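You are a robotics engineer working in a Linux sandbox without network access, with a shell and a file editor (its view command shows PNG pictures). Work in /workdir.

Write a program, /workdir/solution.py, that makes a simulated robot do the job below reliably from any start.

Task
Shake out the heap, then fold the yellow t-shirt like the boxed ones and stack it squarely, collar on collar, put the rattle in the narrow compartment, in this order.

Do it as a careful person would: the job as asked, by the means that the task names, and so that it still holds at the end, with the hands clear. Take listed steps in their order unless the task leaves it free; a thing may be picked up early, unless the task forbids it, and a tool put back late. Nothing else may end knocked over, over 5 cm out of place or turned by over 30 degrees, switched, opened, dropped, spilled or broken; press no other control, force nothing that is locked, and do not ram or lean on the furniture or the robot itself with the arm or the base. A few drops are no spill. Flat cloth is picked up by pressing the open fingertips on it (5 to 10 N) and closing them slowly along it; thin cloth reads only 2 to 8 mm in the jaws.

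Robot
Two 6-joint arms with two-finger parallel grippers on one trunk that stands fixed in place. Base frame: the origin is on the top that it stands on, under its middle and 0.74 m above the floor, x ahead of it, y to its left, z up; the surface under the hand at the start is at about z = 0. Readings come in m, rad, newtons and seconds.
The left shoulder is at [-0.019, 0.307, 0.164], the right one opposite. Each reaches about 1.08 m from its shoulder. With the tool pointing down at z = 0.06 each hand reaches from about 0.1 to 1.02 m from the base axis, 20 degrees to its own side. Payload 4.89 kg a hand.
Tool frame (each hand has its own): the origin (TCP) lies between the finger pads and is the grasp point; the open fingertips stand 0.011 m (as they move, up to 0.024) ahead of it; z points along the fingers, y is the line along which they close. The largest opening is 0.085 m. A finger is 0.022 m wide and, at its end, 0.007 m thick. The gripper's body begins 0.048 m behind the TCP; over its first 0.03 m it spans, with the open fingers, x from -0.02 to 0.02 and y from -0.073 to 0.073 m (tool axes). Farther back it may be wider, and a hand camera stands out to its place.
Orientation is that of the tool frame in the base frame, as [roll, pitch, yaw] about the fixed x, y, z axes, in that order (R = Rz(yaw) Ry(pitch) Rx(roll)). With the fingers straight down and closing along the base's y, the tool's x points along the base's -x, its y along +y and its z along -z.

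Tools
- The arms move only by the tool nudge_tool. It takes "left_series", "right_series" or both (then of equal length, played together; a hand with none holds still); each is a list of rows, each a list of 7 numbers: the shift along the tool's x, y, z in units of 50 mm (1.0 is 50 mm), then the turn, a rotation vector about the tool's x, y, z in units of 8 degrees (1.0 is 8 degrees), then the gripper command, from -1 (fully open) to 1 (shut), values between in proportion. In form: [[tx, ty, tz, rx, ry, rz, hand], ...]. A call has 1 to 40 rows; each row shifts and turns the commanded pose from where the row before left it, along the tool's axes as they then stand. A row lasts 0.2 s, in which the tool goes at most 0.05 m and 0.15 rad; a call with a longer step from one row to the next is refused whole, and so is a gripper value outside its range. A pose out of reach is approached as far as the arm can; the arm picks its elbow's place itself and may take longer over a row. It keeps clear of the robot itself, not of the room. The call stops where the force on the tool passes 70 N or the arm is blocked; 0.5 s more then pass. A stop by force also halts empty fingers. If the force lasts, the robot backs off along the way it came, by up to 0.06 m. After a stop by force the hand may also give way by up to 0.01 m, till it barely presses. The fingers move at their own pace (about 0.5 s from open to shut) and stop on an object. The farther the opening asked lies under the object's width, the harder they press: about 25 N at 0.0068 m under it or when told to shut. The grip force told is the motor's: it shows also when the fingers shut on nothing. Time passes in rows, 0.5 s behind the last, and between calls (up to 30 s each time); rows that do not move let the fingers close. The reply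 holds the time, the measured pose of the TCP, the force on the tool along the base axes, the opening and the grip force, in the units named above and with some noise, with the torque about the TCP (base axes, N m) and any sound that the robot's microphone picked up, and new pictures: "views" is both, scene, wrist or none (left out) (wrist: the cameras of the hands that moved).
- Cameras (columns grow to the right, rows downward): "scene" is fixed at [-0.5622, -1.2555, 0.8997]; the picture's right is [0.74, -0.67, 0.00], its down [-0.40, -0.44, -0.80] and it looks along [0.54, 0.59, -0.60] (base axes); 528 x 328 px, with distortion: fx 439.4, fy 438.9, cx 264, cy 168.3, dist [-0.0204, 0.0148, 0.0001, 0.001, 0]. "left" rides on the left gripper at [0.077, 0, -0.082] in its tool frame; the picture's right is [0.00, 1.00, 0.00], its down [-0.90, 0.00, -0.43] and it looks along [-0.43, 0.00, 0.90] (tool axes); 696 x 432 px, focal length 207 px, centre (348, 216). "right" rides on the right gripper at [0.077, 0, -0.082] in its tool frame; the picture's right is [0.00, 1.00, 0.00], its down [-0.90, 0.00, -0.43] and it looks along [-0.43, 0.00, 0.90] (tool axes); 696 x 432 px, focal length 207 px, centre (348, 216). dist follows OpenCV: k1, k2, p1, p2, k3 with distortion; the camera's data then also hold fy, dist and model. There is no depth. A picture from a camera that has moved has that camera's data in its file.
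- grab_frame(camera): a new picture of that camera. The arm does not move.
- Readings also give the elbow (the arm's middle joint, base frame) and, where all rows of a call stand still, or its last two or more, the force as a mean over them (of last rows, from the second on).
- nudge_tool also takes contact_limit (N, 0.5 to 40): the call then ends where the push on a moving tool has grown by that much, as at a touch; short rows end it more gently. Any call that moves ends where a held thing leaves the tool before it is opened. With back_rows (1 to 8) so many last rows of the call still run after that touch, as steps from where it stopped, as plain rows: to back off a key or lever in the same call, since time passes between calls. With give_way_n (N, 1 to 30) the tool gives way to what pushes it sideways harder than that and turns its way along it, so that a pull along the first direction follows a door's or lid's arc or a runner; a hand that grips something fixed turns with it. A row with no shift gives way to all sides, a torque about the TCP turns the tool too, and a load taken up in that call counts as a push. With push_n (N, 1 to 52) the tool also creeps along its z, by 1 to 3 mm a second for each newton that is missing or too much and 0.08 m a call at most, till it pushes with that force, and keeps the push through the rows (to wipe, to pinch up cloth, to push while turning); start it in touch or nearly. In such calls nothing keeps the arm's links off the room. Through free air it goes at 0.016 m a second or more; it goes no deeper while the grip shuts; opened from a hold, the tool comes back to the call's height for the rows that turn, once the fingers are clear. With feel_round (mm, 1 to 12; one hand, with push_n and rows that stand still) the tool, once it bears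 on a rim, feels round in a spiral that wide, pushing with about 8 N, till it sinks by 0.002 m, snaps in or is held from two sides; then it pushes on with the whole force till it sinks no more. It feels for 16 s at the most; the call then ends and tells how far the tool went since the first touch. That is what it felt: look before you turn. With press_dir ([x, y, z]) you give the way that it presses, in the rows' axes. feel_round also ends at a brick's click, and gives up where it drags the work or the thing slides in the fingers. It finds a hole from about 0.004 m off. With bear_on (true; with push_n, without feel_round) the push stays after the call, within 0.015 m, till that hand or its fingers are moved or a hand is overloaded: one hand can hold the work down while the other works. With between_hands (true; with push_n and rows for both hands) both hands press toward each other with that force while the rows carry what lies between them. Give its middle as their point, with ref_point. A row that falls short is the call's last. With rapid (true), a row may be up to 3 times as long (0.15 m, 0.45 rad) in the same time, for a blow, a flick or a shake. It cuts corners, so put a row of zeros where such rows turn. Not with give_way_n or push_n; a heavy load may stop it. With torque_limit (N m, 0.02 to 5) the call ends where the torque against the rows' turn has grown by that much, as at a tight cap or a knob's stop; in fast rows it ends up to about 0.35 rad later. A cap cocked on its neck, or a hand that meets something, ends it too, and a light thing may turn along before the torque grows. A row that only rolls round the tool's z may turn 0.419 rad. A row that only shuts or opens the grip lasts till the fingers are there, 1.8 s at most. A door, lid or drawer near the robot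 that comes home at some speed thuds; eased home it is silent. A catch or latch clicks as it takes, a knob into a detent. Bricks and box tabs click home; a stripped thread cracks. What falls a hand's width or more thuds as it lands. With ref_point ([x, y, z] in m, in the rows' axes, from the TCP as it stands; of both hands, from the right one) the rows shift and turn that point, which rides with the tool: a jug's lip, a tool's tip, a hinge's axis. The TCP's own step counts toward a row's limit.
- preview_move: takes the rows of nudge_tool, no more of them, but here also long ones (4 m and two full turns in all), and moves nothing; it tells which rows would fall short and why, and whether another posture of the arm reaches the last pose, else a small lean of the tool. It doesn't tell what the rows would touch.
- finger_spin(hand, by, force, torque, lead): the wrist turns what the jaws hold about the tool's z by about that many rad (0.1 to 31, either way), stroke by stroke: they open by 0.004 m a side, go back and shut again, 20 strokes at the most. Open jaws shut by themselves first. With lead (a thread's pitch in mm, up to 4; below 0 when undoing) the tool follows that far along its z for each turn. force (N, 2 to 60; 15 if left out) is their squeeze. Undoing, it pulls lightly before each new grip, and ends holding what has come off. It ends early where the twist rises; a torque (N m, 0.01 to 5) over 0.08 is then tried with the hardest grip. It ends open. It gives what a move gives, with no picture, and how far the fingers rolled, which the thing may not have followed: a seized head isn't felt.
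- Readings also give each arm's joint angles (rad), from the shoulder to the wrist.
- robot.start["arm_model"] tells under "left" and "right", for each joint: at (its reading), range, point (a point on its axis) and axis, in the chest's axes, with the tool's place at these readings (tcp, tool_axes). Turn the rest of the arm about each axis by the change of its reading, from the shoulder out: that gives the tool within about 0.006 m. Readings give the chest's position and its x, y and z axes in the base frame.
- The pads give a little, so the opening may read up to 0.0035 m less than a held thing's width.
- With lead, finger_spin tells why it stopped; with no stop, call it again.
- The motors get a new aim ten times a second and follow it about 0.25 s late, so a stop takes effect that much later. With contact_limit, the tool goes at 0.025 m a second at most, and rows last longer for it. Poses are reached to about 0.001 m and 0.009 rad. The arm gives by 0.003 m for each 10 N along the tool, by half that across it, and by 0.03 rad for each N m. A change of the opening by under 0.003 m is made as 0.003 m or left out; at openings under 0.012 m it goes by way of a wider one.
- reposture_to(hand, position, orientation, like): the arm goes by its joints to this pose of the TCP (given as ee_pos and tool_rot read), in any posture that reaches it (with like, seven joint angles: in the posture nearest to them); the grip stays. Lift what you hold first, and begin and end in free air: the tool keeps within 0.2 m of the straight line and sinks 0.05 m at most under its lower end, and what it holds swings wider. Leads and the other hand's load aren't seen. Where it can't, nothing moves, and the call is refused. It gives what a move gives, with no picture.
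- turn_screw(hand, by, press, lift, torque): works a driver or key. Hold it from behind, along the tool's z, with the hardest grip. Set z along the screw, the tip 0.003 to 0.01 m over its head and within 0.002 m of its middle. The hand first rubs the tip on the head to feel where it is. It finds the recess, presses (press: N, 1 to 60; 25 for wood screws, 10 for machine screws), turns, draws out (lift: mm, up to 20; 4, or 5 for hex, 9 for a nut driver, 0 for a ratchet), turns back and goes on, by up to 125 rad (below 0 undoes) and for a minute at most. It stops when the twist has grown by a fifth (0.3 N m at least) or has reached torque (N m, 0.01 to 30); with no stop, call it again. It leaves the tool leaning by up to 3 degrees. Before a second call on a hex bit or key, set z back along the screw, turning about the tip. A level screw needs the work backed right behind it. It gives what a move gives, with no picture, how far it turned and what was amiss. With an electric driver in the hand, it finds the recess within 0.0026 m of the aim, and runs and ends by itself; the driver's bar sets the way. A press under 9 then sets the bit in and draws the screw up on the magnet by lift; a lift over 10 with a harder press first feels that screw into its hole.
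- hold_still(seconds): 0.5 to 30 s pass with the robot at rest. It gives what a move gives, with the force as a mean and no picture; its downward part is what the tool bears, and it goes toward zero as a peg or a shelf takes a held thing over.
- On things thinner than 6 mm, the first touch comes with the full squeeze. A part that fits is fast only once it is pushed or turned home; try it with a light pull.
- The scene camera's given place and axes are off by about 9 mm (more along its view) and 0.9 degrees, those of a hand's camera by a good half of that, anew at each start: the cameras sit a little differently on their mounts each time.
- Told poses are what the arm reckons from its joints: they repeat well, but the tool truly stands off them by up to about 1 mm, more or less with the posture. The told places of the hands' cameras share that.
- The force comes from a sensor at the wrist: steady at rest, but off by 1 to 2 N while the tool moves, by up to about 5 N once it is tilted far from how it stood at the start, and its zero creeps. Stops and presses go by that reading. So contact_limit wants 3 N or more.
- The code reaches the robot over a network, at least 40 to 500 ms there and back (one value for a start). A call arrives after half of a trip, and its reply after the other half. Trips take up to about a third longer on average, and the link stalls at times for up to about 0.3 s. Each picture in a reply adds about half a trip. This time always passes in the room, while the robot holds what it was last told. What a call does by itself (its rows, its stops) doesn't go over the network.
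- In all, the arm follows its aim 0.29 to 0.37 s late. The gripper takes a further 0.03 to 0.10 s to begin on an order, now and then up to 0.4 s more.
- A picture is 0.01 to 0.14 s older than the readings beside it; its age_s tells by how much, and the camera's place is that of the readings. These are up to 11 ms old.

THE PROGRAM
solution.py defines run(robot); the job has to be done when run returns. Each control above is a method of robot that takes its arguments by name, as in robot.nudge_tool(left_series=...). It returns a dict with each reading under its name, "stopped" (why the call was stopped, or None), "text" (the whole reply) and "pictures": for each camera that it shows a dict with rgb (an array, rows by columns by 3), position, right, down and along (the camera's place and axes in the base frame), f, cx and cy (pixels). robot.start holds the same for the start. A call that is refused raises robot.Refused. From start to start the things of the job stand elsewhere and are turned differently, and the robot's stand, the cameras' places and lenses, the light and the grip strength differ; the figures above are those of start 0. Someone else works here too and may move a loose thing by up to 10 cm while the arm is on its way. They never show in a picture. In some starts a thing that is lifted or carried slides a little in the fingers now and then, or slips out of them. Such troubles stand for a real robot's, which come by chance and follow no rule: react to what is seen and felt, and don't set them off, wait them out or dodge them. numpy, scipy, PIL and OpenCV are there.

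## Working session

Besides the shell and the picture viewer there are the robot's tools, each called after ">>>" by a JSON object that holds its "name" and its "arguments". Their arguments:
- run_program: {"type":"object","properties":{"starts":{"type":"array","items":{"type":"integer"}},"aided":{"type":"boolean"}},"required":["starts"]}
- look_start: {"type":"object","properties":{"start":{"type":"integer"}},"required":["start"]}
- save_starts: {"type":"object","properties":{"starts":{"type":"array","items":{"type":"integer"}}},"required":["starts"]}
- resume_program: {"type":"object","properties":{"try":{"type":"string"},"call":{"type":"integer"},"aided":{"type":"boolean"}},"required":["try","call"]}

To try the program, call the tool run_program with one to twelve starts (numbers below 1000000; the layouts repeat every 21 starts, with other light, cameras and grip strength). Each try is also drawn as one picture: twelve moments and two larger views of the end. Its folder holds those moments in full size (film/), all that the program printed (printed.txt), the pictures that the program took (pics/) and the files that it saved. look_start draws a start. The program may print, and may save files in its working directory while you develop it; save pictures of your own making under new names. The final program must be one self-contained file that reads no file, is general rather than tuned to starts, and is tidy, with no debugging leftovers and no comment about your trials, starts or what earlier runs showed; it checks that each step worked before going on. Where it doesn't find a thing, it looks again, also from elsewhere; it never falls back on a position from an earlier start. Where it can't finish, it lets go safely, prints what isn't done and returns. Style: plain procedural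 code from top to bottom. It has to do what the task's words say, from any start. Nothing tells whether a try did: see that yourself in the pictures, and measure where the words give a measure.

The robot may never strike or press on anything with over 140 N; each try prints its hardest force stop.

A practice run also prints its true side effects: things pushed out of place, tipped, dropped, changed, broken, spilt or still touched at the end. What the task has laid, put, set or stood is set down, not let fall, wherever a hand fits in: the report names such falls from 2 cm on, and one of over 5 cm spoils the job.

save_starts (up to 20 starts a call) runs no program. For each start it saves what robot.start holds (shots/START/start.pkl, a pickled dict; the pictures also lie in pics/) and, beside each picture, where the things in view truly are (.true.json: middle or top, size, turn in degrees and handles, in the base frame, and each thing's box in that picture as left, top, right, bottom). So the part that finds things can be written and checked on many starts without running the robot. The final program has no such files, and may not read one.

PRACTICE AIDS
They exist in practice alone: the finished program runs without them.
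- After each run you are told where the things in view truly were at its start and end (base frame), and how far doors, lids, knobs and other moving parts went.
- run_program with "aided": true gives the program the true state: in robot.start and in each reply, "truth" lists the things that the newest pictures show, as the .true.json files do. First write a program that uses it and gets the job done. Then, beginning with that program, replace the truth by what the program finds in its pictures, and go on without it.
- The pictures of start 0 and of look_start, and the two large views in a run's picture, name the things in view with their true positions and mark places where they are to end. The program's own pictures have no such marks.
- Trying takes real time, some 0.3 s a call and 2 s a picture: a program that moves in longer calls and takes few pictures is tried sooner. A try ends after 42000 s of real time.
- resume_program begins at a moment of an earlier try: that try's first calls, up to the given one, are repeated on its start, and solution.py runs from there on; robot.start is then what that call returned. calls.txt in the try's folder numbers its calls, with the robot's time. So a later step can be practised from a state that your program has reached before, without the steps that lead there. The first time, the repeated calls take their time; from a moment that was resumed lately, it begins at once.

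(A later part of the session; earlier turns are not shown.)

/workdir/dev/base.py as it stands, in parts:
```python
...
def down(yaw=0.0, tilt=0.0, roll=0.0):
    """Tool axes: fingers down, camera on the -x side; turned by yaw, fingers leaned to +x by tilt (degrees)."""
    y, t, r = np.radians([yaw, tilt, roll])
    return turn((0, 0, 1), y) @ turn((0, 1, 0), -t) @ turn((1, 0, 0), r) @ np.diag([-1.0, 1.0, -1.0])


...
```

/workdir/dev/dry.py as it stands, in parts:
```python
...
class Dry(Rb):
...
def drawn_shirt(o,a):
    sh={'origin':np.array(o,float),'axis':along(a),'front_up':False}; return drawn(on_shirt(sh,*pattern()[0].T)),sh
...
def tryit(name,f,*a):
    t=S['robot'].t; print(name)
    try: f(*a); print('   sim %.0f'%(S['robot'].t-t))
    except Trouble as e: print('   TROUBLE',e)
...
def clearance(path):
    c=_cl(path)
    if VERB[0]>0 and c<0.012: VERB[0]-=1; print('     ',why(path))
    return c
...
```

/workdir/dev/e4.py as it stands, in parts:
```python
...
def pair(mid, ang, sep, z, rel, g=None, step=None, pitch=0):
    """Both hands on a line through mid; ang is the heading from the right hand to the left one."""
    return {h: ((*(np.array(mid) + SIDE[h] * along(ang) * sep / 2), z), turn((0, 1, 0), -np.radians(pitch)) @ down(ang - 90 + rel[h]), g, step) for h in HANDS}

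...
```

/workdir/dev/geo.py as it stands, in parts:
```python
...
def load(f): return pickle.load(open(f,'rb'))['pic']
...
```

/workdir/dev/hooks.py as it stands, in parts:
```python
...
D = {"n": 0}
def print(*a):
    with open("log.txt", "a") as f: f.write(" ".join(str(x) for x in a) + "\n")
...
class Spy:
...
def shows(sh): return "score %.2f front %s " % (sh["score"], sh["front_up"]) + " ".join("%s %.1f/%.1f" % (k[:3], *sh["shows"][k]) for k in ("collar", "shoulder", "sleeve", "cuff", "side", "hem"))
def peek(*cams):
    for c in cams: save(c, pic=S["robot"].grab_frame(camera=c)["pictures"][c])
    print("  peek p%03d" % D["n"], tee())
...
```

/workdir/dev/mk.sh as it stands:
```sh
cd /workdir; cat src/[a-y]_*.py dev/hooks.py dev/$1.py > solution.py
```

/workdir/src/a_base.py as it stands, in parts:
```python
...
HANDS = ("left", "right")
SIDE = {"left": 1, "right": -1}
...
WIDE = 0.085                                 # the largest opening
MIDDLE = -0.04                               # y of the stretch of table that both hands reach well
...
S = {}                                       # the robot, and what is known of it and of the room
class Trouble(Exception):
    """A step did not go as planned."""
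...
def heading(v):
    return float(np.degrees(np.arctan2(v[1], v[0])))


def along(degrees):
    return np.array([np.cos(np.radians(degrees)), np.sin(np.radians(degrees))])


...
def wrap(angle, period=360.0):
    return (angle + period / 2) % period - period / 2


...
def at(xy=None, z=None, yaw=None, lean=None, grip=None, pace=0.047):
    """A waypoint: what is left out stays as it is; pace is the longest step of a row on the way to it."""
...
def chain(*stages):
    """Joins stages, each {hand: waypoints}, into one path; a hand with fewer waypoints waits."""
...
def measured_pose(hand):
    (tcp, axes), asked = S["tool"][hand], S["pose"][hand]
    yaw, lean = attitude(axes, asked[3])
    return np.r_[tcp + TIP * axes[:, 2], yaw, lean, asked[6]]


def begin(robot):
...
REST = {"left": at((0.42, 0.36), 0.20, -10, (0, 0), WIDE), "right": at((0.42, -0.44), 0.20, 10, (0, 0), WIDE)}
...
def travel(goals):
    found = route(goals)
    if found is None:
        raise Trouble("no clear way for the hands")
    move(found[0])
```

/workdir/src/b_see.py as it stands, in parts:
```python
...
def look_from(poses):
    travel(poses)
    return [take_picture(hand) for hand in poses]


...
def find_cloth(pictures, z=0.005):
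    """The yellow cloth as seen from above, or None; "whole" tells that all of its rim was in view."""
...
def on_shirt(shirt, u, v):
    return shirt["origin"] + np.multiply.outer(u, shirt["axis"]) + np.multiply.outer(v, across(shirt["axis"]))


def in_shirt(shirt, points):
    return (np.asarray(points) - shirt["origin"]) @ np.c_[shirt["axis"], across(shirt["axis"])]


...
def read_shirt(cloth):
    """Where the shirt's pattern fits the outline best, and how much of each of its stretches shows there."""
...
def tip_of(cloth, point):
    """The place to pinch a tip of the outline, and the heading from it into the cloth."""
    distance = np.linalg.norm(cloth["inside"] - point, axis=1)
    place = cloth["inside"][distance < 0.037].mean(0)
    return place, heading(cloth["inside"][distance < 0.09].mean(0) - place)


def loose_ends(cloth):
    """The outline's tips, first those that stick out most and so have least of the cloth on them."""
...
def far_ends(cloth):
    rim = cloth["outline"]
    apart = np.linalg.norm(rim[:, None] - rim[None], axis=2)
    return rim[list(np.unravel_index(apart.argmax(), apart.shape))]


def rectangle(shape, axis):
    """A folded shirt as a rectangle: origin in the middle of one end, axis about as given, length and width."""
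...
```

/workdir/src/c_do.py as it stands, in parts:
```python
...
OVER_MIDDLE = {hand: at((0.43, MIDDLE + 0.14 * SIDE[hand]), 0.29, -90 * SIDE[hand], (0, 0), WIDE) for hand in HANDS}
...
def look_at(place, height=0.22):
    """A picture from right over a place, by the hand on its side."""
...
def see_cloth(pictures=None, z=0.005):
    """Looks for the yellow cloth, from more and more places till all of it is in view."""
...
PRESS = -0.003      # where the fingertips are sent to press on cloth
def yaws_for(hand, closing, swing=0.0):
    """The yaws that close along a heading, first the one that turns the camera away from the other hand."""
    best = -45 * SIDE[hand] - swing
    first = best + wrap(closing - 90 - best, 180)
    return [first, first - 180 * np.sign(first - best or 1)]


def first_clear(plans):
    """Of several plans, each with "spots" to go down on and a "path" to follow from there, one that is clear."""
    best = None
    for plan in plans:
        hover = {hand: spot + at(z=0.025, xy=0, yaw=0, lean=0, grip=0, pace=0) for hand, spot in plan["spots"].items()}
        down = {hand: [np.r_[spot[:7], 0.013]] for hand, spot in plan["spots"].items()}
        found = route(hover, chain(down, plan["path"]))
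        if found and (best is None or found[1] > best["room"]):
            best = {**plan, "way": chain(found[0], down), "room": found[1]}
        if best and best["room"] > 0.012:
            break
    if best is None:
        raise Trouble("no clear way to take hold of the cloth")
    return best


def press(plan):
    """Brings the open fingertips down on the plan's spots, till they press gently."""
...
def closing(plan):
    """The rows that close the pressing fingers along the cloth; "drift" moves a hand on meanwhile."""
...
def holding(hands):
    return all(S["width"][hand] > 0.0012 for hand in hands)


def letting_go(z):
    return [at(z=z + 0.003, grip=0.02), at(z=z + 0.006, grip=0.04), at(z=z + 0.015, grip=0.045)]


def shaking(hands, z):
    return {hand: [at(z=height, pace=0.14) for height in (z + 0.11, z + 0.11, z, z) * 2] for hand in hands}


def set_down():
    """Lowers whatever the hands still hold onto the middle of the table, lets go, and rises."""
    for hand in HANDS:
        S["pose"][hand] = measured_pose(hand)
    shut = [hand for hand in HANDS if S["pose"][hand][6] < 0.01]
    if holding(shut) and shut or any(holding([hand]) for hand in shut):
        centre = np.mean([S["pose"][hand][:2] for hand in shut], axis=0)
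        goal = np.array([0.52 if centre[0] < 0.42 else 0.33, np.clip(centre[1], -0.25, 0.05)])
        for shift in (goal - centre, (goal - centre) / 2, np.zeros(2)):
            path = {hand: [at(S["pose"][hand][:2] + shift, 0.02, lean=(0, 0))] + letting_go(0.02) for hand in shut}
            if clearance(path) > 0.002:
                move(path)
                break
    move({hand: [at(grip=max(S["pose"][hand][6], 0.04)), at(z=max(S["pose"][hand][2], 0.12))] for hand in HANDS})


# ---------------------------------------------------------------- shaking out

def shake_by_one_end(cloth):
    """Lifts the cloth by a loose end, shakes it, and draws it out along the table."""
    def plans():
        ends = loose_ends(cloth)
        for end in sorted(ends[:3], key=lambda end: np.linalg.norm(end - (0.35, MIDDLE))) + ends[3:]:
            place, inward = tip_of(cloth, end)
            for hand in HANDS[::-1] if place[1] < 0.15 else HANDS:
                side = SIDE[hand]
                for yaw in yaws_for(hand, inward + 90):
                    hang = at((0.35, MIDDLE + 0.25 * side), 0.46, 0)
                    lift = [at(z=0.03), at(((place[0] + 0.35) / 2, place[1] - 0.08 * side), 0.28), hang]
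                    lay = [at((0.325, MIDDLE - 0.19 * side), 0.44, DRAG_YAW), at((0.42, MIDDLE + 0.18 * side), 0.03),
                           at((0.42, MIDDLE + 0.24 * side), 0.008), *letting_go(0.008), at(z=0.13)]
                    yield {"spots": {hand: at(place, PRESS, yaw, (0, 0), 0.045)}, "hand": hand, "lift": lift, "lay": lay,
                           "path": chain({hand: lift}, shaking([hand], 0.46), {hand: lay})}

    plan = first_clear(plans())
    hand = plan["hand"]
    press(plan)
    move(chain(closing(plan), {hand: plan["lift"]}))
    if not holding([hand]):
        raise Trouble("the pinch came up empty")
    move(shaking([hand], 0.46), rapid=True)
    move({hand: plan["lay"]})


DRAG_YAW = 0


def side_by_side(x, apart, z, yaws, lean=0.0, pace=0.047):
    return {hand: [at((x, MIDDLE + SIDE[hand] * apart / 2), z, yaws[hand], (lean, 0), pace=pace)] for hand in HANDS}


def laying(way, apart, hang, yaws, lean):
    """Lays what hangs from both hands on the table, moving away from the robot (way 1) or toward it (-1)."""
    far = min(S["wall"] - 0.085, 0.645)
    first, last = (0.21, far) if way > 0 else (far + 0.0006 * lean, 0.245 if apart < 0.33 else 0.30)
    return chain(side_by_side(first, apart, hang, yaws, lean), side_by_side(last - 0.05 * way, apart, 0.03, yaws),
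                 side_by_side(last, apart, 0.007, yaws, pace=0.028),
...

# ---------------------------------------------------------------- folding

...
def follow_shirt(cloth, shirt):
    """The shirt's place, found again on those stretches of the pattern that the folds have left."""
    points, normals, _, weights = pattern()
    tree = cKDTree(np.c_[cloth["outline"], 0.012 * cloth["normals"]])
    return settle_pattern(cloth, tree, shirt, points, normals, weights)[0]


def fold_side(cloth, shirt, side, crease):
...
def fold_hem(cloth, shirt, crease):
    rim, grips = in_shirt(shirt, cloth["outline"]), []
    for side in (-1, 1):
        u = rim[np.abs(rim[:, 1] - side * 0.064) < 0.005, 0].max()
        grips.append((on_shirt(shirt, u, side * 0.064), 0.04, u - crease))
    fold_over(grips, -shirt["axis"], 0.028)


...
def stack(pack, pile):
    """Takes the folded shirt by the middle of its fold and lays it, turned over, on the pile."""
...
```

View /workdir/v/a.png

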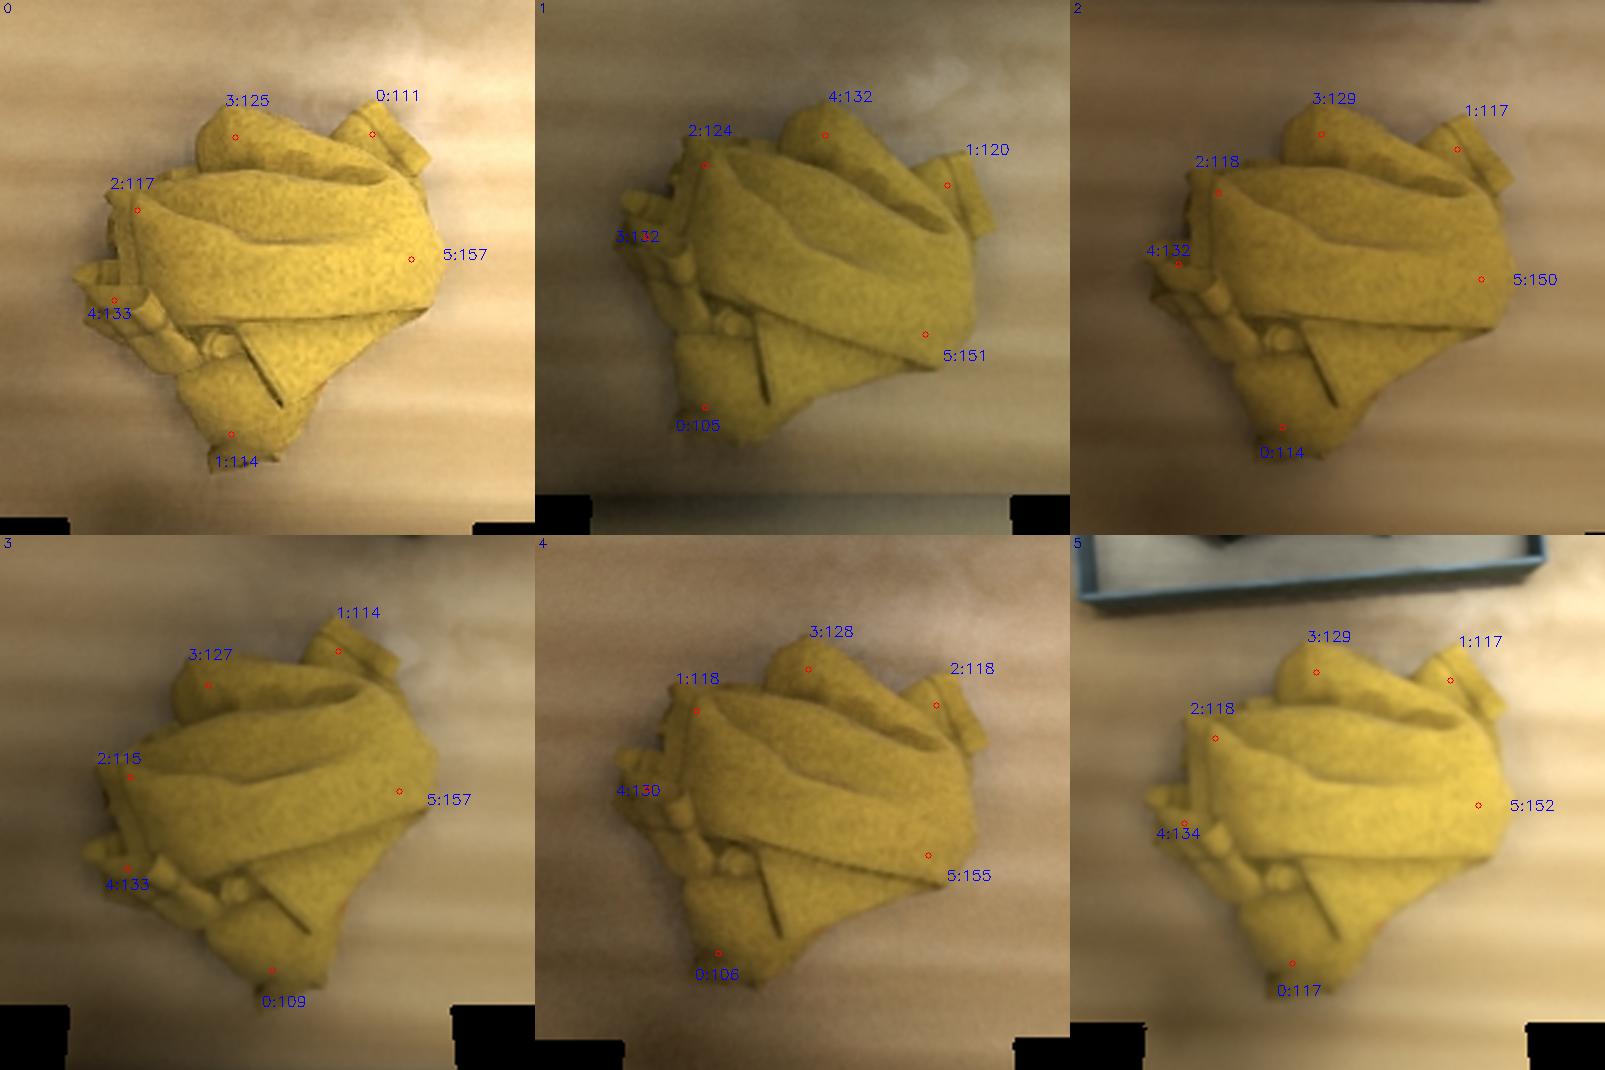

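```bash
cd /workdir && cat > /tmp/h.py <<'E'
exec(open('/workdir/dev/dry.py').read())
d=pickle.load(open('runs/008_start1/p003_cloth.pkl','rb'))
begin(Dry(1)); S['wall']=d['wall']; print(d['wall'],d['pose']); c=find_cloth(d['pictures'])
travel({'right':np.r_[d['pose']['right'],0.047]})
VERB[0]=12
tryit('A',shake_by_one_end,c)
E
python /tmp/h.py
```

```text
0.6849999999999999 {'left': array([  0.42 ,   0.36 ,   0.2  , -10.   ,   0.   ,   0.   ,   0.085]), 'right': array([ 0.565, -0.712,  0.22 ,  0.   , -6.   ,  0.   ,  0.085])}
A
      0.012 room right ball 15 [ 0.391 -0.425  0.643  0.055] at [ 0.392 -0.424  0.364 62.581  0.     0.     0.045]
      0.012 room right ball 15 [ 0.391 -0.425  0.643  0.055] at [ 0.392 -0.424  0.364 62.581  0.     0.     0.045]
      0.012 room right ball 15 [ 0.391 -0.425  0.643  0.055] at [ 0.392 -0.424  0.364 62.581  0.     0.     0.045]
      0.012 room right ball 15 [ 0.391 -0.425  0.643  0.055] at [ 0.392 -0.424  0.364 62.581  0.     0.     0.045]
      0.012 room right ball 15 [ 0.391 -0.425  0.643  0.055] at [ 0.392 -0.424  0.364 62.581  0.     0.     0.045]
      0.011 room right ball 15 [ 0.389 -0.416  0.649  0.055] at [  0.389  -0.416   0.37  -31.33    0.      0.      0.045]
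      0.011 room right ball 15 [ 0.389 -0.416  0.649  0.055] at [  0.389  -0.416   0.37  -31.33    0.      0.      0.045]
      0.011 room right ball 15 [ 0.389 -0.416  0.649  0.055] at [  0.389  -0.416   0.37  -31.33    0.      0.      0.045]
      0.011 room right ball 15 [ 0.389 -0.416  0.649  0.055] at [  0.389  -0.416   0.37  -31.33    0.      0.      0.045]
      0.011 room right ball 15 [ 0.389 -0.416  0.649  0.055] at [  0.389  -0.416   0.37  -31.33    0.      0.      0.045]
      reach left [  0.488  -0.399   0.146 -50.692   0.      0.      0.054] from [0.917 1.15  0.    0.223 1.372 1.571 0.075]
      reach left [  0.488  -0.399   0.146 -50.692   0.      0.      0.054] from [0.917 1.15  0.    0.223 1.372 1.571 0.075]
   room 0.016 cpu 2.3 {'right': array([ 0.496, -0.767, -0.003, 34.208,  0.   ,  0.   ])}   
   sim 18
```

```bash
cd /workdir && cp src/c_do.py dev/c_do_008.py && python - <<'E'
s=open('src/c_do.py').read()
a=s.index('def set_down():'); b=s.index('# ---------------------------------------------------------------- folding')
new='''# ---------------------------------------------------------------- shaking out

def hanging(hand, yaw):
    return at((0.35, MIDDLE + 0.25 * SIDE[hand]), 0.46, yaw)


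def drawing_out(hand, yaw):
    """Lays what hangs from one hand on the table, drawn out toward that hand's side."""
    side = SIDE[hand]
    return [at((0.325, MIDDLE - 0.19 * side), 0.44, yaw), at((0.42, MIDDLE + 0.18 * side), 0.03),
            at((0.42, MIDDLE + 0.24 * side), 0.008), *letting_go(0.008), at(z=0.13)]


def set_down():
    """Lays whatever cloth the hands still hold on the table, and leaves them open and clear of it."""
    S["pose"].update({hand: measured_pose(hand) for hand in HANDS})
    holders = [hand for hand in HANDS if S["pose"][hand][6] < 0.01 and holding([hand])]
    if len(holders) == 1:
        hand, other = holders[0], HANDS[holders[0] == "left"]
        for yaw in (S["pose"][hand][3], 0):
            path = chain({other: [at(z=max(S["pose"][other][2], 0.13), grip=WIDE), REST[other]]},
                         {hand: [at(z=max(S["pose"][hand][2], 0.25)), at((0.35, MIDDLE + 0.25 * SIDE[hand]), 0.3, yaw, (0, 0)),
                                 hanging(hand, yaw)] + drawing_out(hand, yaw)})
            if clearance(path) > 0.002:
                return move(path)
    if holders:
        move({hand: [at(z=0.02 if abs(S["pose"][hand][1]) < 0.45 else 0.08)] for hand in holders})
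    move({hand: [at(grip=max(S["pose"][hand][6], 0.04)), at(z=max(S["pose"][hand][2], 0.13))] for hand in HANDS})


def shake_by_one_end(cloth):
    """Lifts the cloth by a loose end, shakes it, and draws it out along the table."""
    def plans():
        ends = loose_ends(cloth)
        for end in sorted(ends[:3], key=lambda end: np.linalg.norm(end - (0.35, MIDDLE))) + ends[3:]:
            place, inward = tip_of(cloth, end)
            for hand in HANDS[::-1] if place[1] < 0.15 else HANDS:
                swing = wrap(180 - inward)
                for yaw in sorted(yaws_for(hand, inward + 90), key=lambda yaw: abs(wrap(yaw + swing))):
                    held = wrap(yaw + swing + 90 * SIDE[hand]) - 90 * SIDE[hand]
                    lift = [at(z=0.03), at(((place[0] + 0.70) / 3, place[1] - 0.08 * SIDE[hand]), 0.28, (yaw + held) / 2),
                            hanging(hand, held)]
                    yield {"spots": {hand: at(place, PRESS, yaw, (0, 0), 0.045)}, "hand": hand, "lift": lift, "held": held,
                           "path": chain({hand: lift}, shaking([hand], 0.46), {hand: drawing_out(hand, held)})}

    plan = first_clear(plans())
    hand = plan["hand"]
    press(plan)
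    move(chain(closing(plan), {hand: plan["lift"]}))
    if not holding([hand]):
        raise Trouble("the pinch came up empty")
    move(shaking([hand], 0.46), rapid=True)
    move({hand: drawing_out(hand, plan["held"])})


def side_by_side(x, apart, z, yaws, lean=0.0, pace=0.047):
    return {hand: [at((x, MIDDLE + SIDE[hand] * apart / 2), z, yaws[hand], (lean, 0), pace=pace)] for hand in HANDS}


def laying(way, apart, hang, yaws, lean):
    """Lays what hangs from both hands on the table, moving away from the robot (way 1) or toward it (-1)."""
    far = min(S["wall"] - 0.085, 0.645)
    first, last = (0.21, far) if way > 0 else (far + 0.0006 * lean, 0.245 if apart < 0.33 else 0.30)
    return chain(side_by_side(first, apart, hang, yaws, lean), side_by_side(last - 0.05 * way, apart, 0.03, yaws),
                 side_by_side(last, apart, 0.007, yaws, pace=0.028),
                 {hand: letting_go(0.007) + [at(z=0.13)] for hand in HANDS})


def shake_by_two(grips, hang, way_for, longest=None):
    """Lifts the cloth by two grips (place, closing heading, opening), shakes it and lays it down.

    With longest, the hands first part by up to that much, till they feel the cloth taut between them.
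    """
    def plans():
        for left, right in sorted((grips, grips[::-1]), key=lambda pair: pair[1][0][1] - pair[0][0][1]):
            grip, line = {"left": left, "right": right}, left[0] - right[0]
            swing, middle = wrap(90 - heading(line)), (left[0] + right[0]) / 2
            if abs(swing) > 115:
                continue
            way = way_for(swing)
            apart = min(np.linalg.norm(line) + 0.003, 0.50)
            options = {hand: yaws_for(hand, grip[hand][1], swing) for hand in HANDS}
            for pick in ((0, 0), (0, 1), (1, 0)):
                yaw = {hand: options[hand][k] for hand, k in zip(HANDS, pick)}
                held = {hand: yaw[hand] + swing for hand in HANDS}
                halfway = {hand: [at(z=0.025), at((middle + (0.31, MIDDLE)) / 2 + SIDE[hand] * apart / 2 * along(90 - swing / 2),
                                                  0.6 * hang, yaw[hand] + swing / 2)] for hand in HANDS}
                lift = chain(halfway, side_by_side(0.31, apart, hang + 0.01, held))
                for lean in (-22, -32) if way > 0 else (0, 25, 40, 52):
                    yield {"spots": {hand: at(grip[hand][0], PRESS, yaw[hand], (0, 0), grip[hand][2]) for hand in HANDS},
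                           "lift": lift, "held": held, "way_to_lay": way, "lean": lean, "apart": apart,
                           "path": chain(lift, shaking(HANDS, hang + 0.01),
                                         laying(way, max(apart, (longest or 0) - 0.06), hang, held, lean))}

    plan = first_clear(plans())
    apart = plan["apart"]
    press(plan)
    move(chain(closing(plan), plan["lift"]))
    if longest and holding(HANDS):
        move(side_by_side(0.31, longest, hang + 0.01, plan["held"], pace=0.004), contact_limit=3.0)
        apart = np.linalg.norm(S["pose"]["left"][:2] - S["pose"]["right"][:2]) - 0.016
    if holding(HANDS):
        move(chain(side_by_side(0.31, apart, hang + 0.01, plan["held"]), shaking(HANDS, hang + 0.01)), rapid=True)
    if not holding(HANDS):
        raise Trouble("a hand lost the cloth")
    move(laying(plan["way_to_lay"], apart, hang, plan["held"], plan["lean"]))


def shake_by_far_ends(cloth):
    grips = [(place, inward + 90, 0.045) for place, inward in (tip_of(cloth, end) for end in far_ends(cloth))]
    shake_by_two(grips, 0.31, lambda swing: -1, longest=0.54)


def shake_by_shoulders(cloth, shirt, v):
    """Leaves the shirt on its front: the side that faces the way the hands go ends up underneath."""
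    rim, grips = in_shirt(shirt, cloth["outline"]), []
    for side in (-1, 1):
        beside = rim[np.abs(rim[:, 1] - side * v) < 0.004, 0]
        top = beside.min() if len(beside) else 0.045
        grips.append((on_shirt(shirt, top + 0.0205, side * v), heading(shirt["axis"]), 0.035))
    face = 1 if shirt["front_up"] else -1
    shake_by_two(grips, 0.39, lambda swing: face * np.sign(along(heading(shirt["axis"]) + swing)[0]))


'''
s=s[:a]+new+s[b:]
s=s.replace('''        if best and best["room"] > 0.012:
            break
    if best is None:
        raise Trouble("no clear way to take''','''        if best and best["room"] > 0.008:
            break
    if best is None:
        raise Trouble("no clear way to take''')
open('src/c_do.py','w').write(s)
E
cat > dev/e6.py <<'E'
_move = move
def move(path, **o):
    r = _move(path, **o)
    if D.get("watch") and any(S["pose"][h][6] < 0.01 for h in HANDS): peek(*D["watch"])
    return r
def run(robot):
    begin(Spy(robot)); S["wall"] = 0.739
    pile = {'origin': np.array([0.346, -0.688]), 'axis': np.array([-1.0, 0.017]), 'length': 0.213, 'width': 0.175, 'top': 0.046}
    try:
        cloth = see_cloth(); shirt = read_shirt(cloth); print("  ", shows(shirt))
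        D["watch"] = ["scene"]
        shake_by_shoulders(cloth, shirt, 0.135)
        cloth = see_cloth(); shirt = read_shirt(cloth); print("  ", shows(shirt))
        D["watch"] = ["left", "right"]
        for side in (1, -1):
            fold_side(cloth, shirt, side, 0.091)
            cloth = see_cloth(); shirt = follow_shirt(cloth, shirt)
        fold_hem(cloth, shirt, 0.228)
        cloth = see_cloth(look_at(on_shirt(shirt, 0.115, 0.0)), 0.012); pack = rectangle(cloth, shirt["axis"]); print("pack", pack)
        REST["left"] = at((0.50, 0.24), 0.12, -90, (0, 65), WIDE)
        D["watch"] = ["left", "scene"]
        stack(pack, pile)
        c = on_shirt(pile, 0.115, 0.0)
        see_cloth(look_from({"right": at(c + (0.09, 0), 0.22, 0, (-20, 0), WIDE)}), 0.06)
        peek("scene")
    except Exception:
        print(traceback.format_exc())
E
cat > /tmp/h.py <<'E'
exec(open('/workdir/dev/dry.py').read())
for st in range(6):
    d=pickle.load(open('runs/008_start%d/p003_cloth.pkl'%st,'rb'))
    begin(Dry(st)); S['wall']=d['wall']; c=find_cloth(d['pictures'])
    travel({'right':np.r_[d['pose']['right'],0.047]})
    tryit('A',shake_by_one_end,c); print(S['pose']['right'])
d=pickle.load(open('runs/008_start2/p005_cloth.pkl','rb')); begin(Dry(2)); S['wall']=d['wall']; print(d['wall'],d['call']); c=find_cloth(d['pictures']); travel(OVER_MIDDLE)
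tryit('S',shake_by_shoulders,c,read_shirt(c),0.135)
c,sh=drawn_shirt((0.70,-0.04),180)
for side in (1,-1): travel(OVER_MIDDLE); tryit('F',fold_side,c,sh,side,0.091)
travel(OVER_MIDDLE); tryit('H',fold_hem,c,sh,0.228)
REST["left"] = at((0.50, 0.24), 0.12, -90, (0, 65), WIDE)
pile = {'origin': np.array([0.346, -0.688]), 'axis': np.array([-1.0, 0.017]), 'length': 0.213, 'width': 0.175, 'top': 0.046}
tryit('K',stack,{**sh,'length':0.225},pile)
E
python /tmp/h.py; grep -n "p001 pile" runs/008_start2/log.txt | cut -c1-300; sed -n 12,30p runs/008_start2/calls.txt; sh dev/mk.sh e6
```

```text
A
   room 0.035 cpu 0.3 {'right': array([   0.542,   -0.737,   -0.003, -122.559,    0.   ,    0.   ])}   
   sim 20
[ 0.42  -0.28   0.13   0.     0.     0.     0.045]
A
   room 0.018 cpu 0.0 {'right': array([  0.508,  -0.622,  -0.003, 117.34 ,   0.   ,   0.   ])}   
   sim 20
[ 0.42  -0.28   0.13   0.     0.     0.     0.045]
A
   room 0.035 cpu 0.0 {'right': array([  0.484,  -0.579,  -0.003, 131.606,   0.   ,   0.   ])}   
   sim 21
[ 0.42  -0.28   0.13  -0.     0.     0.     0.045]
A
   room 0.035 cpu 0.7 {'right': array([   0.565,   -0.832,   -0.003, -110.991,    0.   ,    0.   ])}   
   sim 20
[ 0.42  -0.28   0.13   0.     0.     0.     0.045]
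A
   room 0.035 cpu 0.0 {'right': array([  0.504,  -0.586,  -0.003, 124.048,   0.   ,   0.   ])}   
   sim 20
[ 0.42  -0.28   0.13  -0.     0.     0.     0.045]
A
   room 0.035 cpu 0.3 {'right': array([ 0.616, -0.671, -0.003, -8.189,  0.   ,  0.   ])}   
   sim 17
[ 0.42  -0.28   0.13   0.     0.     0.     0.045]
0.7404999999999999 24
S
   room 0.025 cpu 0.0 {'left': array([   0.547,   -0.044,   -0.003, -127.178,    0.   ,    0.   ]), 'right': array([ 0.377, -0.254, -0.003, 52.822,  0.   ,  0.   ])} -22 1.0 
   sim 16
F
   room 0.035 cpu 0.0 {'left': array([ 0.293, -0.176, -0.003,  0.   ,  0.   , -0.   ]), 'right': array([ 0.578, -0.255, -0.003,  0.   , -0.   ,  0.   ])}   
   sim 11
F
   room 0.035 cpu 0.0 {'left': array([ 0.58 ,  0.173, -0.003,  0.   , -0.   ,  0.   ]), 'right': array([ 0.304,  0.095, -0.003,  0.   ,  0.   , -0.   ])}   
   sim 11
H
   room 0.003 cpu 1.4 {'left': array([  0.292,   0.024,  -0.003, -90.   ,  -0.   ,  -7.92 ]), 'right': array([ 0.292, -0.104, -0.003, 90.   ,  0.   ,  7.92 ])}   
   sim 10
K
   TROUBLE no clear way to take hold of the cloth
6:  p001 pile {'origin': array([ 0.346, -0.688]), 'axis': array([-1.   ,  0.012]), 'length': np.float64(0.21331228365713015), 'width': np.float64(0.17520664929884222), 'top': np.float64(0.03700000000000002)} [{'name': 'narrow compartment', 'top': [0.067, -0.681, 0.004], 'size': [0.26, 0.076], 'yaw':
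12 24.2 s nudge_tool
13 30.8 s nudge_tool
14 34.3 s nudge_tool
15 34.4 s grab_frame
16 34.5 s grab_frame
17 38.2 s nudge_tool
18 41.7 s nudge_tool
19 44.0 s nudge_tool
20 46.5 s nudge_tool
21 52.2 s nudge_tool
22 54.3 s nudge_tool
23 54.3 s grab_frame
24 54.5 s grab_frame
25 61.1 s nudge_tool
26 65.2 s nudge_tool
27 66.8 s nudge_tool
28 69.3 s nudge_tool
29 69.4 s grab_frame
30 74.7 s nudge_tool
```

```bash
cd /workdir && cat > /tmp/h.py <<'E'
exec(open('/workdir/dev/dry.py').read())
for st in (0,5):
    d=pickle.load(open('runs/008_start%d/p003_cloth.pkl'%st,'rb'))
    begin(Dry(st)); S['wall']=d['wall']; c=find_cloth(d['pictures'])
    travel({'right':np.r_[d['pose']['right'],0.047]}); VERB[0]=10
    tryit('A',shake_by_one_end,c); print(S['pose']['right'])
begin(Dry(2)); S['wall']=0.74
c,sh=drawn_shirt((0.70,-0.04),180)
travel(OVER_MIDDLE); VERB[0]=6; tryit('H',fold_hem,c,sh,0.228)
REST["left"] = at((0.50, 0.24), 0.12, -90, (0, 65), WIDE)
pile = {'origin': np.array([0.346, -0.688]), 'axis': np.array([-1.0, 0.017]), 'length': 0.213, 'width': 0.175, 'top': 0.046}
VERB[0]=6;tryit('K',stack,{**sh,'length':0.225},pile)
E
python /tmp/h.py
```

```text
A
      reach right [  0.496  -0.596   0.13  140.253   0.      0.      0.045] from [-0.669  0.036  0.     2.033  2.065  1.575 -2.981]
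      reach right [  0.496  -0.596   0.13  140.253   0.      0.      0.045] from [-0.669  0.036  0.     2.033  2.065  1.575 -2.981]
      reach right [  0.496  -0.596   0.13  140.253   0.      0.      0.045] from [-0.669  0.036  0.     2.033  2.065  1.575 -2.981]
      reach right [  0.496  -0.596   0.13  140.253  -6.      0.      0.085] from [-0.635  0.087  0.     1.959  1.962  1.633 -2.945]
      reach right [  0.496  -0.596   0.13  140.253   0.      0.      0.085] from [-0.663 -0.     0.     2.075  2.074  1.571 -2.978]
      reach right [  0.353  -0.306   0.447 172.152   0.      0.      0.045] from [-0.126 -0.437  0.     1.612  1.175  1.571 -2.993]
      reach right [  0.353  -0.306   0.447 172.152   0.      0.      0.045] from [-0.126 -0.437  0.     1.612  1.175  1.571 -2.993]
      reach right [  0.353  -0.306   0.447 172.152   0.      0.      0.045] from [-0.126 -0.437  0.     1.612  1.175  1.571 -2.993]
      reach right [  0.353  -0.306   0.447 172.152   0.      0.      0.045] from [-0.126 -0.437  0.     1.612  1.175  1.571 -2.993]
      reach right [  0.353  -0.306   0.447 172.152   0.      0.      0.045] from [-0.126 -0.437  0.     1.612  1.175  1.571 -2.993]
   room 0.035 cpu 1.0 {'right': array([   0.542,   -0.737,   -0.003, -122.559,    0.   ,    0.   ])}   
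   sim 20
[ 0.42  -0.28   0.13   0.     0.     0.     0.045]
A
      reach right [  0.447  -0.576   0.13  135.339   0.      0.      0.045] from [-0.707 -0.098  0.     2.161  2.059  1.575 -2.93 ]
      reach right [  0.447  -0.576   0.13  135.339   0.      0.      0.045] from [-0.707 -0.098  0.     2.161  2.059  1.575 -2.93 ]
      reach right [  0.447  -0.576   0.13  135.339   0.      0.      0.045] from [-0.707 -0.098  0.     2.161  2.059  1.575 -2.93 ]
      reach right [  0.447  -0.576   0.13  135.339  -6.      0.      0.085] from [-0.667 -0.043  0.     2.092  1.967  1.636 -2.888]
      reach right [  0.447  -0.576   0.13  135.339   0.      0.      0.085] from [-0.698 -0.13   0.     2.193  2.063  1.571 -2.923]
      reach right [  0.352  -0.304   0.448 172.511   0.      0.      0.045] from [-0.11  -0.437  0.     1.607  1.17   1.571 -2.99 ]
      reach right [  0.352  -0.304   0.448 172.511   0.      0.      0.045] from [-0.11  -0.437  0.     1.607  1.17   1.571 -2.99 ]
      reach right [  0.352  -0.304   0.448 172.511   0.      0.      0.045] from [-0.11  -0.437  0.     1.607  1.17   1.571 -2.99 ]
      reach right [  0.352  -0.304   0.448 172.511   0.      0.      0.045] from [-0.11  -0.437  0.     1.607  1.17   1.571 -2.99 ]
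      reach right [  0.352  -0.304   0.448 172.511   0.      0.      0.045] from [-0.11  -0.437  0.     1.607  1.17   1.571 -2.99 ]
   room 0.035 cpu 1.0 {'right': array([ 0.616, -0.671, -0.003, -8.189,  0.   ,  0.   ])}   
   sim 17
[ 0.42  -0.28   0.13   0.     0.     0.     0.045]
H
      -0.121 room right ball 15 [ 0.806 -0.141  0.333  0.055] at [  0.667  -0.104   0.094  90.    -30.      7.92    0.03 ]
      -0.121 room right ball 15 [ 0.806 -0.141  0.333  0.055] at [  0.667  -0.104   0.094  90.    -30.      7.92    0.03 ]
      -0.121 room right ball 15 [ 0.806 -0.141  0.333  0.055] at [  0.667  -0.104   0.094  90.    -30.      7.92    0.03 ]
      -0.121 room right ball 15 [ 0.806 -0.141  0.333  0.055] at [  0.667  -0.104   0.094  90.    -30.      7.92    0.03 ]
      -0.121 room right ball 15 [ 0.806 -0.141  0.333  0.055] at [  0.667  -0.104   0.094  90.    -30.      7.92    0.03 ]
      -0.121 room right ball 15 [ 0.806 -0.141  0.333  0.055] at [  0.667  -0.104   0.094 -90.    -30.      7.92    0.03 ]
   room 0.002 cpu 2.0 {'left': array([  0.292,   0.024,  -0.003, -90.   ,  -0.   ,  -7.92 ]), 'right': array([ 0.292, -0.104, -0.003, 90.   ,  0.   ,  7.92 ])}   
   sim 11
K
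      -0.082 arms (np.int64(15), np.int64(16)) at [array([  0.5 ,   0.24,   0.12, -90.  ,   0.  ,  65.  ]), array([ 0.496, -0.04 ,  0.022, 90.   ,  0.   ,  0.   ])]
      -0.082 arms (np.int64(15), np.int64(16)) at [array([  0.5 ,   0.24,   0.12, -90.  ,   0.  ,  65.  ]), array([ 0.496, -0.04 ,  0.022, 90.   ,  0.   ,  0.   ])]
      -0.082 arms (np.int64(15), np.int64(16)) at [array([  0.5 ,   0.24,   0.12, -90.  ,   0.  ,  65.  ]), array([ 0.496, -0.04 ,  0.022, 90.   ,  0.   ,  0.   ])]
      -0.082 arms (np.int64(15), np.int64(16)) at [array([  0.5 ,   0.24,   0.12, -90.  ,   0.  ,  65.  ]), array([ 0.496, -0.04 ,  0.022, 90.   ,  0.   ,  0.   ])]
      -0.082 arms (np.int64(15), np.int64(16)) at [array([  0.5 ,   0.24,   0.12, -90.  ,   0.  ,  65.  ]), array([ 0.496, -0.04 ,  0.022, 90.   ,  0.   ,  0.   ])]
      -0.082 arms (np.int64(15), np.int64(16)) at [array([  0.5 ,   0.24,   0.12, -90.  ,   0.  ,  65.  ]), array([ 0.496, -0.04 ,  0.022, 90.   ,  0.   ,  0.   ])]
   TROUBLE no clear way to take hold of the cloth
```

```bash
cd /workdir && sed -i 's/swing = wrap(180 - inward)/swing = wrap(-165 * SIDE[hand] - inward)/' src/c_do.py && sed -i 's/(0, 65), WIDE/(0, -65), WIDE/' dev/e6.py && cat > /tmp/h.py <<'E'
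exec(open('/workdir/dev/dry.py').read())
for st in range(6):
    d=pickle.load(open('runs/008_start%d/p003_cloth.pkl'%st,'rb'))
    begin(Dry(st)); S['wall']=d['wall']; c=find_cloth(d['pictures'])
    travel({'right':np.r_[d['pose']['right'],0.047]})
    tryit('A',shake_by_one_end,c); print(S['pose']['right'])
begin(Dry(2)); S['wall']=0.74
c,sh=drawn_shirt((0.70,-0.04),180)
FOLD_TILTS=(0,)
travel(OVER_MIDDLE); VERB[0]=6; tryit('H',fold_hem,c,sh,0.228)
REST["left"] = at((0.50, 0.24), 0.12, -90, (0, -65), WIDE)
pile = {'origin': np.array([0.346, -0.688]), 'axis': np.array([-1.0, 0.017]), 'length': 0.213, 'width': 0.175, 'top': 0.046}
VERB[0]=6;tryit('K',stack,{**sh,'length':0.225},pile)
E
python /tmp/h.py
```

```text
A
   room 0.035 cpu 0.1 {'right': array([  0.496,  -0.596,  -0.003, -39.747,   0.   ,   0.   ])}   
   sim 20
[  0.42   -0.28    0.13  165.      0.      0.      0.045]
A
   room 0.018 cpu 0.0 {'right': array([  0.508,  -0.622,  -0.003, 117.34 ,   0.   ,   0.   ])}   
   sim 20
[  0.42   -0.28    0.13  -15.      0.      0.      0.045]
A
   room 0.035 cpu 0.0 {'right': array([  0.484,  -0.579,  -0.003, 131.606,   0.   ,   0.   ])}   
   sim 21
[  0.42   -0.28    0.13  -15.      0.      0.      0.045]
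A
   room 0.035 cpu 0.1 {'right': array([  0.49 ,  -0.707,  -0.003, -24.476,   0.   ,   0.   ])}   
   sim 20
[  0.42   -0.28    0.13  165.      0.      0.      0.045]
A
   room 0.035 cpu 0.0 {'right': array([  0.504,  -0.586,  -0.003, 124.048,   0.   ,   0.   ])}   
   sim 20
[  0.42   -0.28    0.13  -15.      0.      0.      0.045]
A
   room 0.035 cpu 0.1 {'right': array([  0.447,  -0.576,  -0.003, -44.661,   0.   ,   0.   ])}   
   sim 20
[  0.42   -0.28    0.13  165.      0.      0.      0.045]
H
      0.002 room right ball 20 [ 0.707 -0.117  0.187  0.031] at [ 0.667 -0.104  0.094 90.     0.     7.92   0.03 ]
      0.002 room right ball 20 [ 0.707 -0.117  0.187  0.031] at [ 0.667 -0.104  0.094 90.     0.     7.92   0.03 ]
      0.002 room right ball 20 [ 0.707 -0.117  0.187  0.031] at [ 0.667 -0.104  0.094 90.     0.     7.92   0.03 ]
      0.002 room right ball 20 [ 0.707 -0.117  0.187  0.031] at [ 0.667 -0.104  0.094 90.     0.     7.92   0.03 ]
      0.002 room right ball 20 [ 0.707 -0.117  0.187  0.031] at [ 0.667 -0.104  0.094 90.     0.     7.92   0.03 ]
      0.001 arms (np.int64(17), np.int64(18)) at [array([  0.667,   0.024,   0.094, -90.   ,  -0.   ,  -7.92 ]), array([  0.667,  -0.104,   0.094, -90.   ,   0.   ,   7.92 ])]
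   room 0.002 cpu 1.1 {'left': array([  0.292,   0.024,  -0.003, -90.   ,  -0.   ,  -7.92 ]), 'right': array([ 0.292, -0.104, -0.003, 90.   ,  0.   ,  7.92 ])}   
   sim 11
K
      -0.053 room left ball 8 [0.373 0.578 0.31  0.055] at [  0.5     0.24    0.13  -90.      0.    -65.      0.085]
      -0.053 room left ball 8 [0.373 0.578 0.31  0.055] at [  0.5     0.24    0.13  -90.      0.    -65.      0.085]
      -0.053 room left ball 8 [0.373 0.578 0.31  0.055] at [  0.5     0.24    0.13  -90.      0.    -65.      0.085]
      -0.053 room left ball 8 [0.373 0.578 0.31  0.055] at [  0.5     0.24    0.13  -90.      0.    -65.      0.085]
      -0.053 room left ball 8 [0.373 0.578 0.3   0.055] at [  0.5     0.24    0.12  -90.      0.    -65.      0.085]
      -0.053 room left ball 8 [0.373 0.578 0.31  0.055] at [  0.5     0.24    0.13  -90.      0.    -65.      0.085]
   TROUBLE no clear way to take hold of the cloth
```

```bash
cd /workdir && sed -i 's/far = min(S\["wall"\] - 0.085, 0.645)/far = min(S["wall"] - 0.10, 0.635)/' src/c_do.py && sed -i 's/at((0.50, 0.24), 0.12, -90, (0, -65), WIDE)/at((0.50, 0.20), 0.10, -90, (0, -45), WIDE)/' dev/e6.py /tmp/h.py && python /tmp/h.py | tail -4; sh dev/mk.sh e6
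```

```text
      -0.010 self right at [  0.166  -0.685   0.074 -90.974  35.     -0.595   0.05 ]
      -0.010 self right at [  0.166  -0.685   0.074 -90.974  35.     -0.595   0.05 ]
   room 0.022 cpu 0.9 {'right': array([ 0.496, -0.04 , -0.003, 90.   ,  0.   , -0.   ])}   
   sim 17
```

>>> {"name": "resume_program", "arguments": {"try": "008_start2", "call": 24, "aided": true}}

```text
start 2: the program ran to its end; ended at 104 s after 28 calls; force stops 0; side effects: none; picture: runs/011_start2/film.png
truly, at the start (base frame, m): yellow t-shirt middle [0.553, -0.654, 0.028], its own corners (two of the hem, then the upper outer ends) [[0.49, -0.635, 0.002], [0.519, -0.723, 0.002], [0.549, -0.75, 0.001], [0.51, -0.571, 0.001]], the middle of its top edge [0.653, -0.674, 0.002], 20% lying open; rattle middle [0.047, 0.137, 0.016], turned -155.0 degrees; narrow compartment top [0.067, -0.681, 0.004], turned -91.0 degrees; folded red t-shirt middle [0.24, -0.688, 0.035], turned -91.0 degrees; folded green t-shirt middle [0.247, -0.688, 0.014], turned -92.0 degrees; keepsake box middle [0.205, -0.685, 0.015], turned -91.0 degrees
truly, at the end (base frame, m): yellow t-shirt middle [0.496, -0.05, 0.009], its own corners (two of the hem, then the upper outer ends) [[0.288, -0.095, 0.013], [0.264, 0.003, 0.027], [0.564, -0.02, 0.017], [0.562, -0.098, 0.005]], the middle of its top edge [0.692, -0.033, 0.002], 51% lying open; rattle middle [0.047, 0.137, 0.016], turned -155.0 degrees; narrow compartment top [0.067, -0.681, 0.004], turned -91.0 degrees
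```

```bash
cd /workdir; d=$(ls -d runs/* | tail -1); echo $d; cut -c1-250 $d/log.txt | grep -v peek; ls $d
```

```text
runs/011_start2
  1 move  3 rows t=55.8 dt=1.3 real 2 l [0.43  0.1   0.314] w=0.0848 F=[-0.4, -0.3, 0.4] r [ 0.43  -0.18   0.314] w=0.0853 F=[-0.1, -0.3, 0.0] 
  p001 cloth size 0.0865 whole True print 0 {'centre': [0.394, -0.073, 0.006], 'corners': [[0.3, 0.18, 0.005], [0.305, -0.269, 0.031], [0.491, -0.235, 0.002], [0.575, 0.075, 0.006]], 'top_z': 0.042, 'own_corners': [[0.479, -0.054, 0.016], [0.3, 0.18,
   score 1.24 front False col 1.0/1.0 sho 1.0/0.9 sle 1.0/0.0 cuf 1.0/0.0 sid 0.8/0.0 hem 0.0/0.0
  plan room 0.033 cpu 0.0 {'left': array([   0.548,   -0.045,   -0.003, -127.201,    0.   ,    0.   ,    0.035]), 'right': array([ 0.376, -0.254, -0.003, 52.799,  0.   ,  0.   ,  0.035])} -22 1.0
  4 move 12 rows t=60.3 dt=4.5 real 26 l [ 0.548 -0.047  0.025] w=0.0352 F=[-0.4, -0.4, 8.7] r [ 0.376 -0.254  0.026] w=0.0352 F=[-1.8, -1.7, 9.5] 
  5 move 17 rows t=64.4 dt=4.1 real 76 l [0.309 0.099 0.423] w=0.0032 F=[0.8, -0.7, -0.5] r [ 0.31  -0.176  0.423] w=0.0036 F=[-0.2, -0.4, -0.3] 
  7 move  9 rows t=67.0 dt=2.6 real 40 l [0.311 0.097 0.423] w=0.0032 F=[-0.3, -0.5, -0.3] r [ 0.31  -0.176  0.425] w=0.0036 F=[-0.4, 0.5, -0.1] 
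  9 move 23 rows t=72.3 dt=5.3 real 74 l [0.635 0.097 0.155] w=0.0448 F=[-0.3, -0.1, -0.5] r [ 0.635 -0.176  0.153] w=0.0456 F=[-0.1, -0.2, -0.9] 
 10 move  8 rows t=74.6 dt=2.3 real 5 l [0.429 0.099 0.314] w=0.0853 F=[0.8, -0.1, -0.3] r [ 0.43  -0.18   0.314] w=0.0853 F=[0.1, -0.4, -0.1] 
  p004 cloth size 0.1270 whole True print 0 {'centre': [0.498, -0.039, 0.004], 'corners': [[0.266, 0.114, 0.01], [0.29, -0.193, 0.002], [0.631, -0.199, 0.015], [0.612, 0.157, 0.009]], 'top_z': 0.028, 'own_corners': [[0.29, -0.193, 0.002], [0.266, 0.1
   score 1.31 front False col 0.9/1.0 sho 1.0/1.0 sle 0.7/0.2 cuf 0.3/0.0 sid 1.0/0.9 hem 0.3/0.0
  plan room 0.015 cpu 0.0 {'left': array([ 0.3  , -0.173, -0.003, -0.513,  0.   , -0.   ,  0.03 ]), 'right': array([ 0.55 , -0.199, -0.003, -0.513, -0.   ,  0.   ,  0.04 ])}  
 13 move 18 rows t=80.2 dt=5.6 real 29 l [ 0.302 -0.174  0.025] w=0.0304 F=[-1.4, 0.6, 11.3] r [ 0.551 -0.198  0.026] w=0.0404 F=[-1.3, 0.7, 10.4] 
 14 move  7 rows t=82.2 dt=2.0 real 46 l [ 0.302 -0.14   0.051] w=0.0027 F=[0.4, -0.3, -0.3] r [ 0.55  -0.152  0.063] w=0.0064 F=[0.1, -0.4, -0.5] 
 17 move  9 rows t=84.9 dt=2.7 real 40 l [ 0.302 -0.057  0.151] w=0.0296 F=[0.3, -0.5, -0.1] r [ 0.553 -0.042  0.15 ] w=0.0296 F=[-0.6, 0.2, -0.4] 
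 18 move 15 rows t=88.6 dt=3.7 real 7 l [0.43  0.1   0.314] w=0.0853 F=[-0.1, -0.1, -0.5] r [ 0.429 -0.179  0.314] w=0.0853 F=[0.1, 0.0, -0.4] 
  p007 cloth size 0.1038 whole True print 0 {'centre': [0.499, -0.022, 0.007], 'corners': [[0.266, 0.113, 0.011], [0.289, -0.141, 0.003], [0.677, -0.131, 0.008], [0.622, 0.149, 0.009]], 'top_z': 0.046, 'own_corners': [[0.29, -0.094, 0.013], [0.266, 0
  plan room 0.035 cpu 0.0 {'left': array([ 0.562,  0.147, -0.003, -0.1  , -0.   ,  0.   ,  0.04 ]), 'right': array([ 0.29 ,  0.091, -0.003, -0.1  ,  0.   , -0.   ,  0.03 ])}  
 21 move 18 rows t=94.0 dt=5.4 real 28 l [0.563 0.147 0.025] w=0.0413 F=[-1.3, 0.9, 8.9] r [0.29  0.091 0.025] w=0.0300 F=[-0.7, -0.7, 10.4] 
 22 move  9 rows t=96.5 dt=2.5 real 45 l [0.562 0.083 0.083] w=0.0048 F=[0.0, -0.8, -0.5] r [0.289 0.057 0.053] w=0.0027 F=[-0.2, 0.2, -0.5] 
 25 move 12 rows t=99.8 dt=3.3 real 58 l [ 0.562 -0.079  0.151] w=0.0296 F=[-0.2, -1.1, -0.7] r [ 0.29  -0.028  0.151] w=0.0300 F=[0.4, -0.1, -0.1] 
 26 move 15 rows t=103.4 dt=3.6 real 16 l [0.429 0.1   0.313] w=0.0853 F=[0.5, -0.5, 0.6] r [ 0.431 -0.18   0.313] w=0.0848 F=[-0.4, -0.3, -0.7] 
  p010 cloth size 0.0725 whole True print 0 {'centre': [0.496, -0.05, 0.009], 'corners': [[0.268, 0.045, 0.01], [0.288, -0.141, 0.002], [0.677, -0.131, 0.009], [0.687, 0.035, 0.005]], 'top_z': 0.046, 'own_corners': [[0.288, -0.095, 0.013], [0.264, 0.
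Traceback (most recent call last):
  File "solution.py", line 993, in run
    fold_hem(cloth, shirt, 0.228)
    ~~~~~~~~^^^^^^^^^^^^^^^^^^^^^
  File "solution.py", line 880, in fold_hem
    fold_over(grips, -shirt["axis"], 0.028)
    ~~~~~~~~~^^^^^^^^^^^^^^^^^^^^^^^^^^^^^^
  File "solution.py", line 846, in fold_over
    plan = first_clear(plans())
  File "solution.py", line 969, in first_clear
    t0 = time.process_time(); p = _first_clear(plans); print("  plan room %.3f cpu %.1f" % (p["room"], time.process_time() - t0), {h: v[:7] for h, v in p["spots"].items()}, p.get("lean", ""), p.get("way_to_lay", "")); return p
                                  ~~~~~~~~~~~~^^^^^^^
  File "solution.py", line 657, in first_clear
    raise Trouble("no clear way to take hold of the cloth")
<run_path>.Trouble: no clear way to take hold of the cloth

calls.txt
film
film.png
log.txt
p001_cloth.pkl
p002_scene.pkl
p003_scene.pkl
p004_cloth.pkl
p005_left.pkl
p006_right.pkl
p007_cloth.pkl
p008_left.pkl
p009_right.pkl
p010_cloth.pkl
pics
printed.txt
solution.py
```

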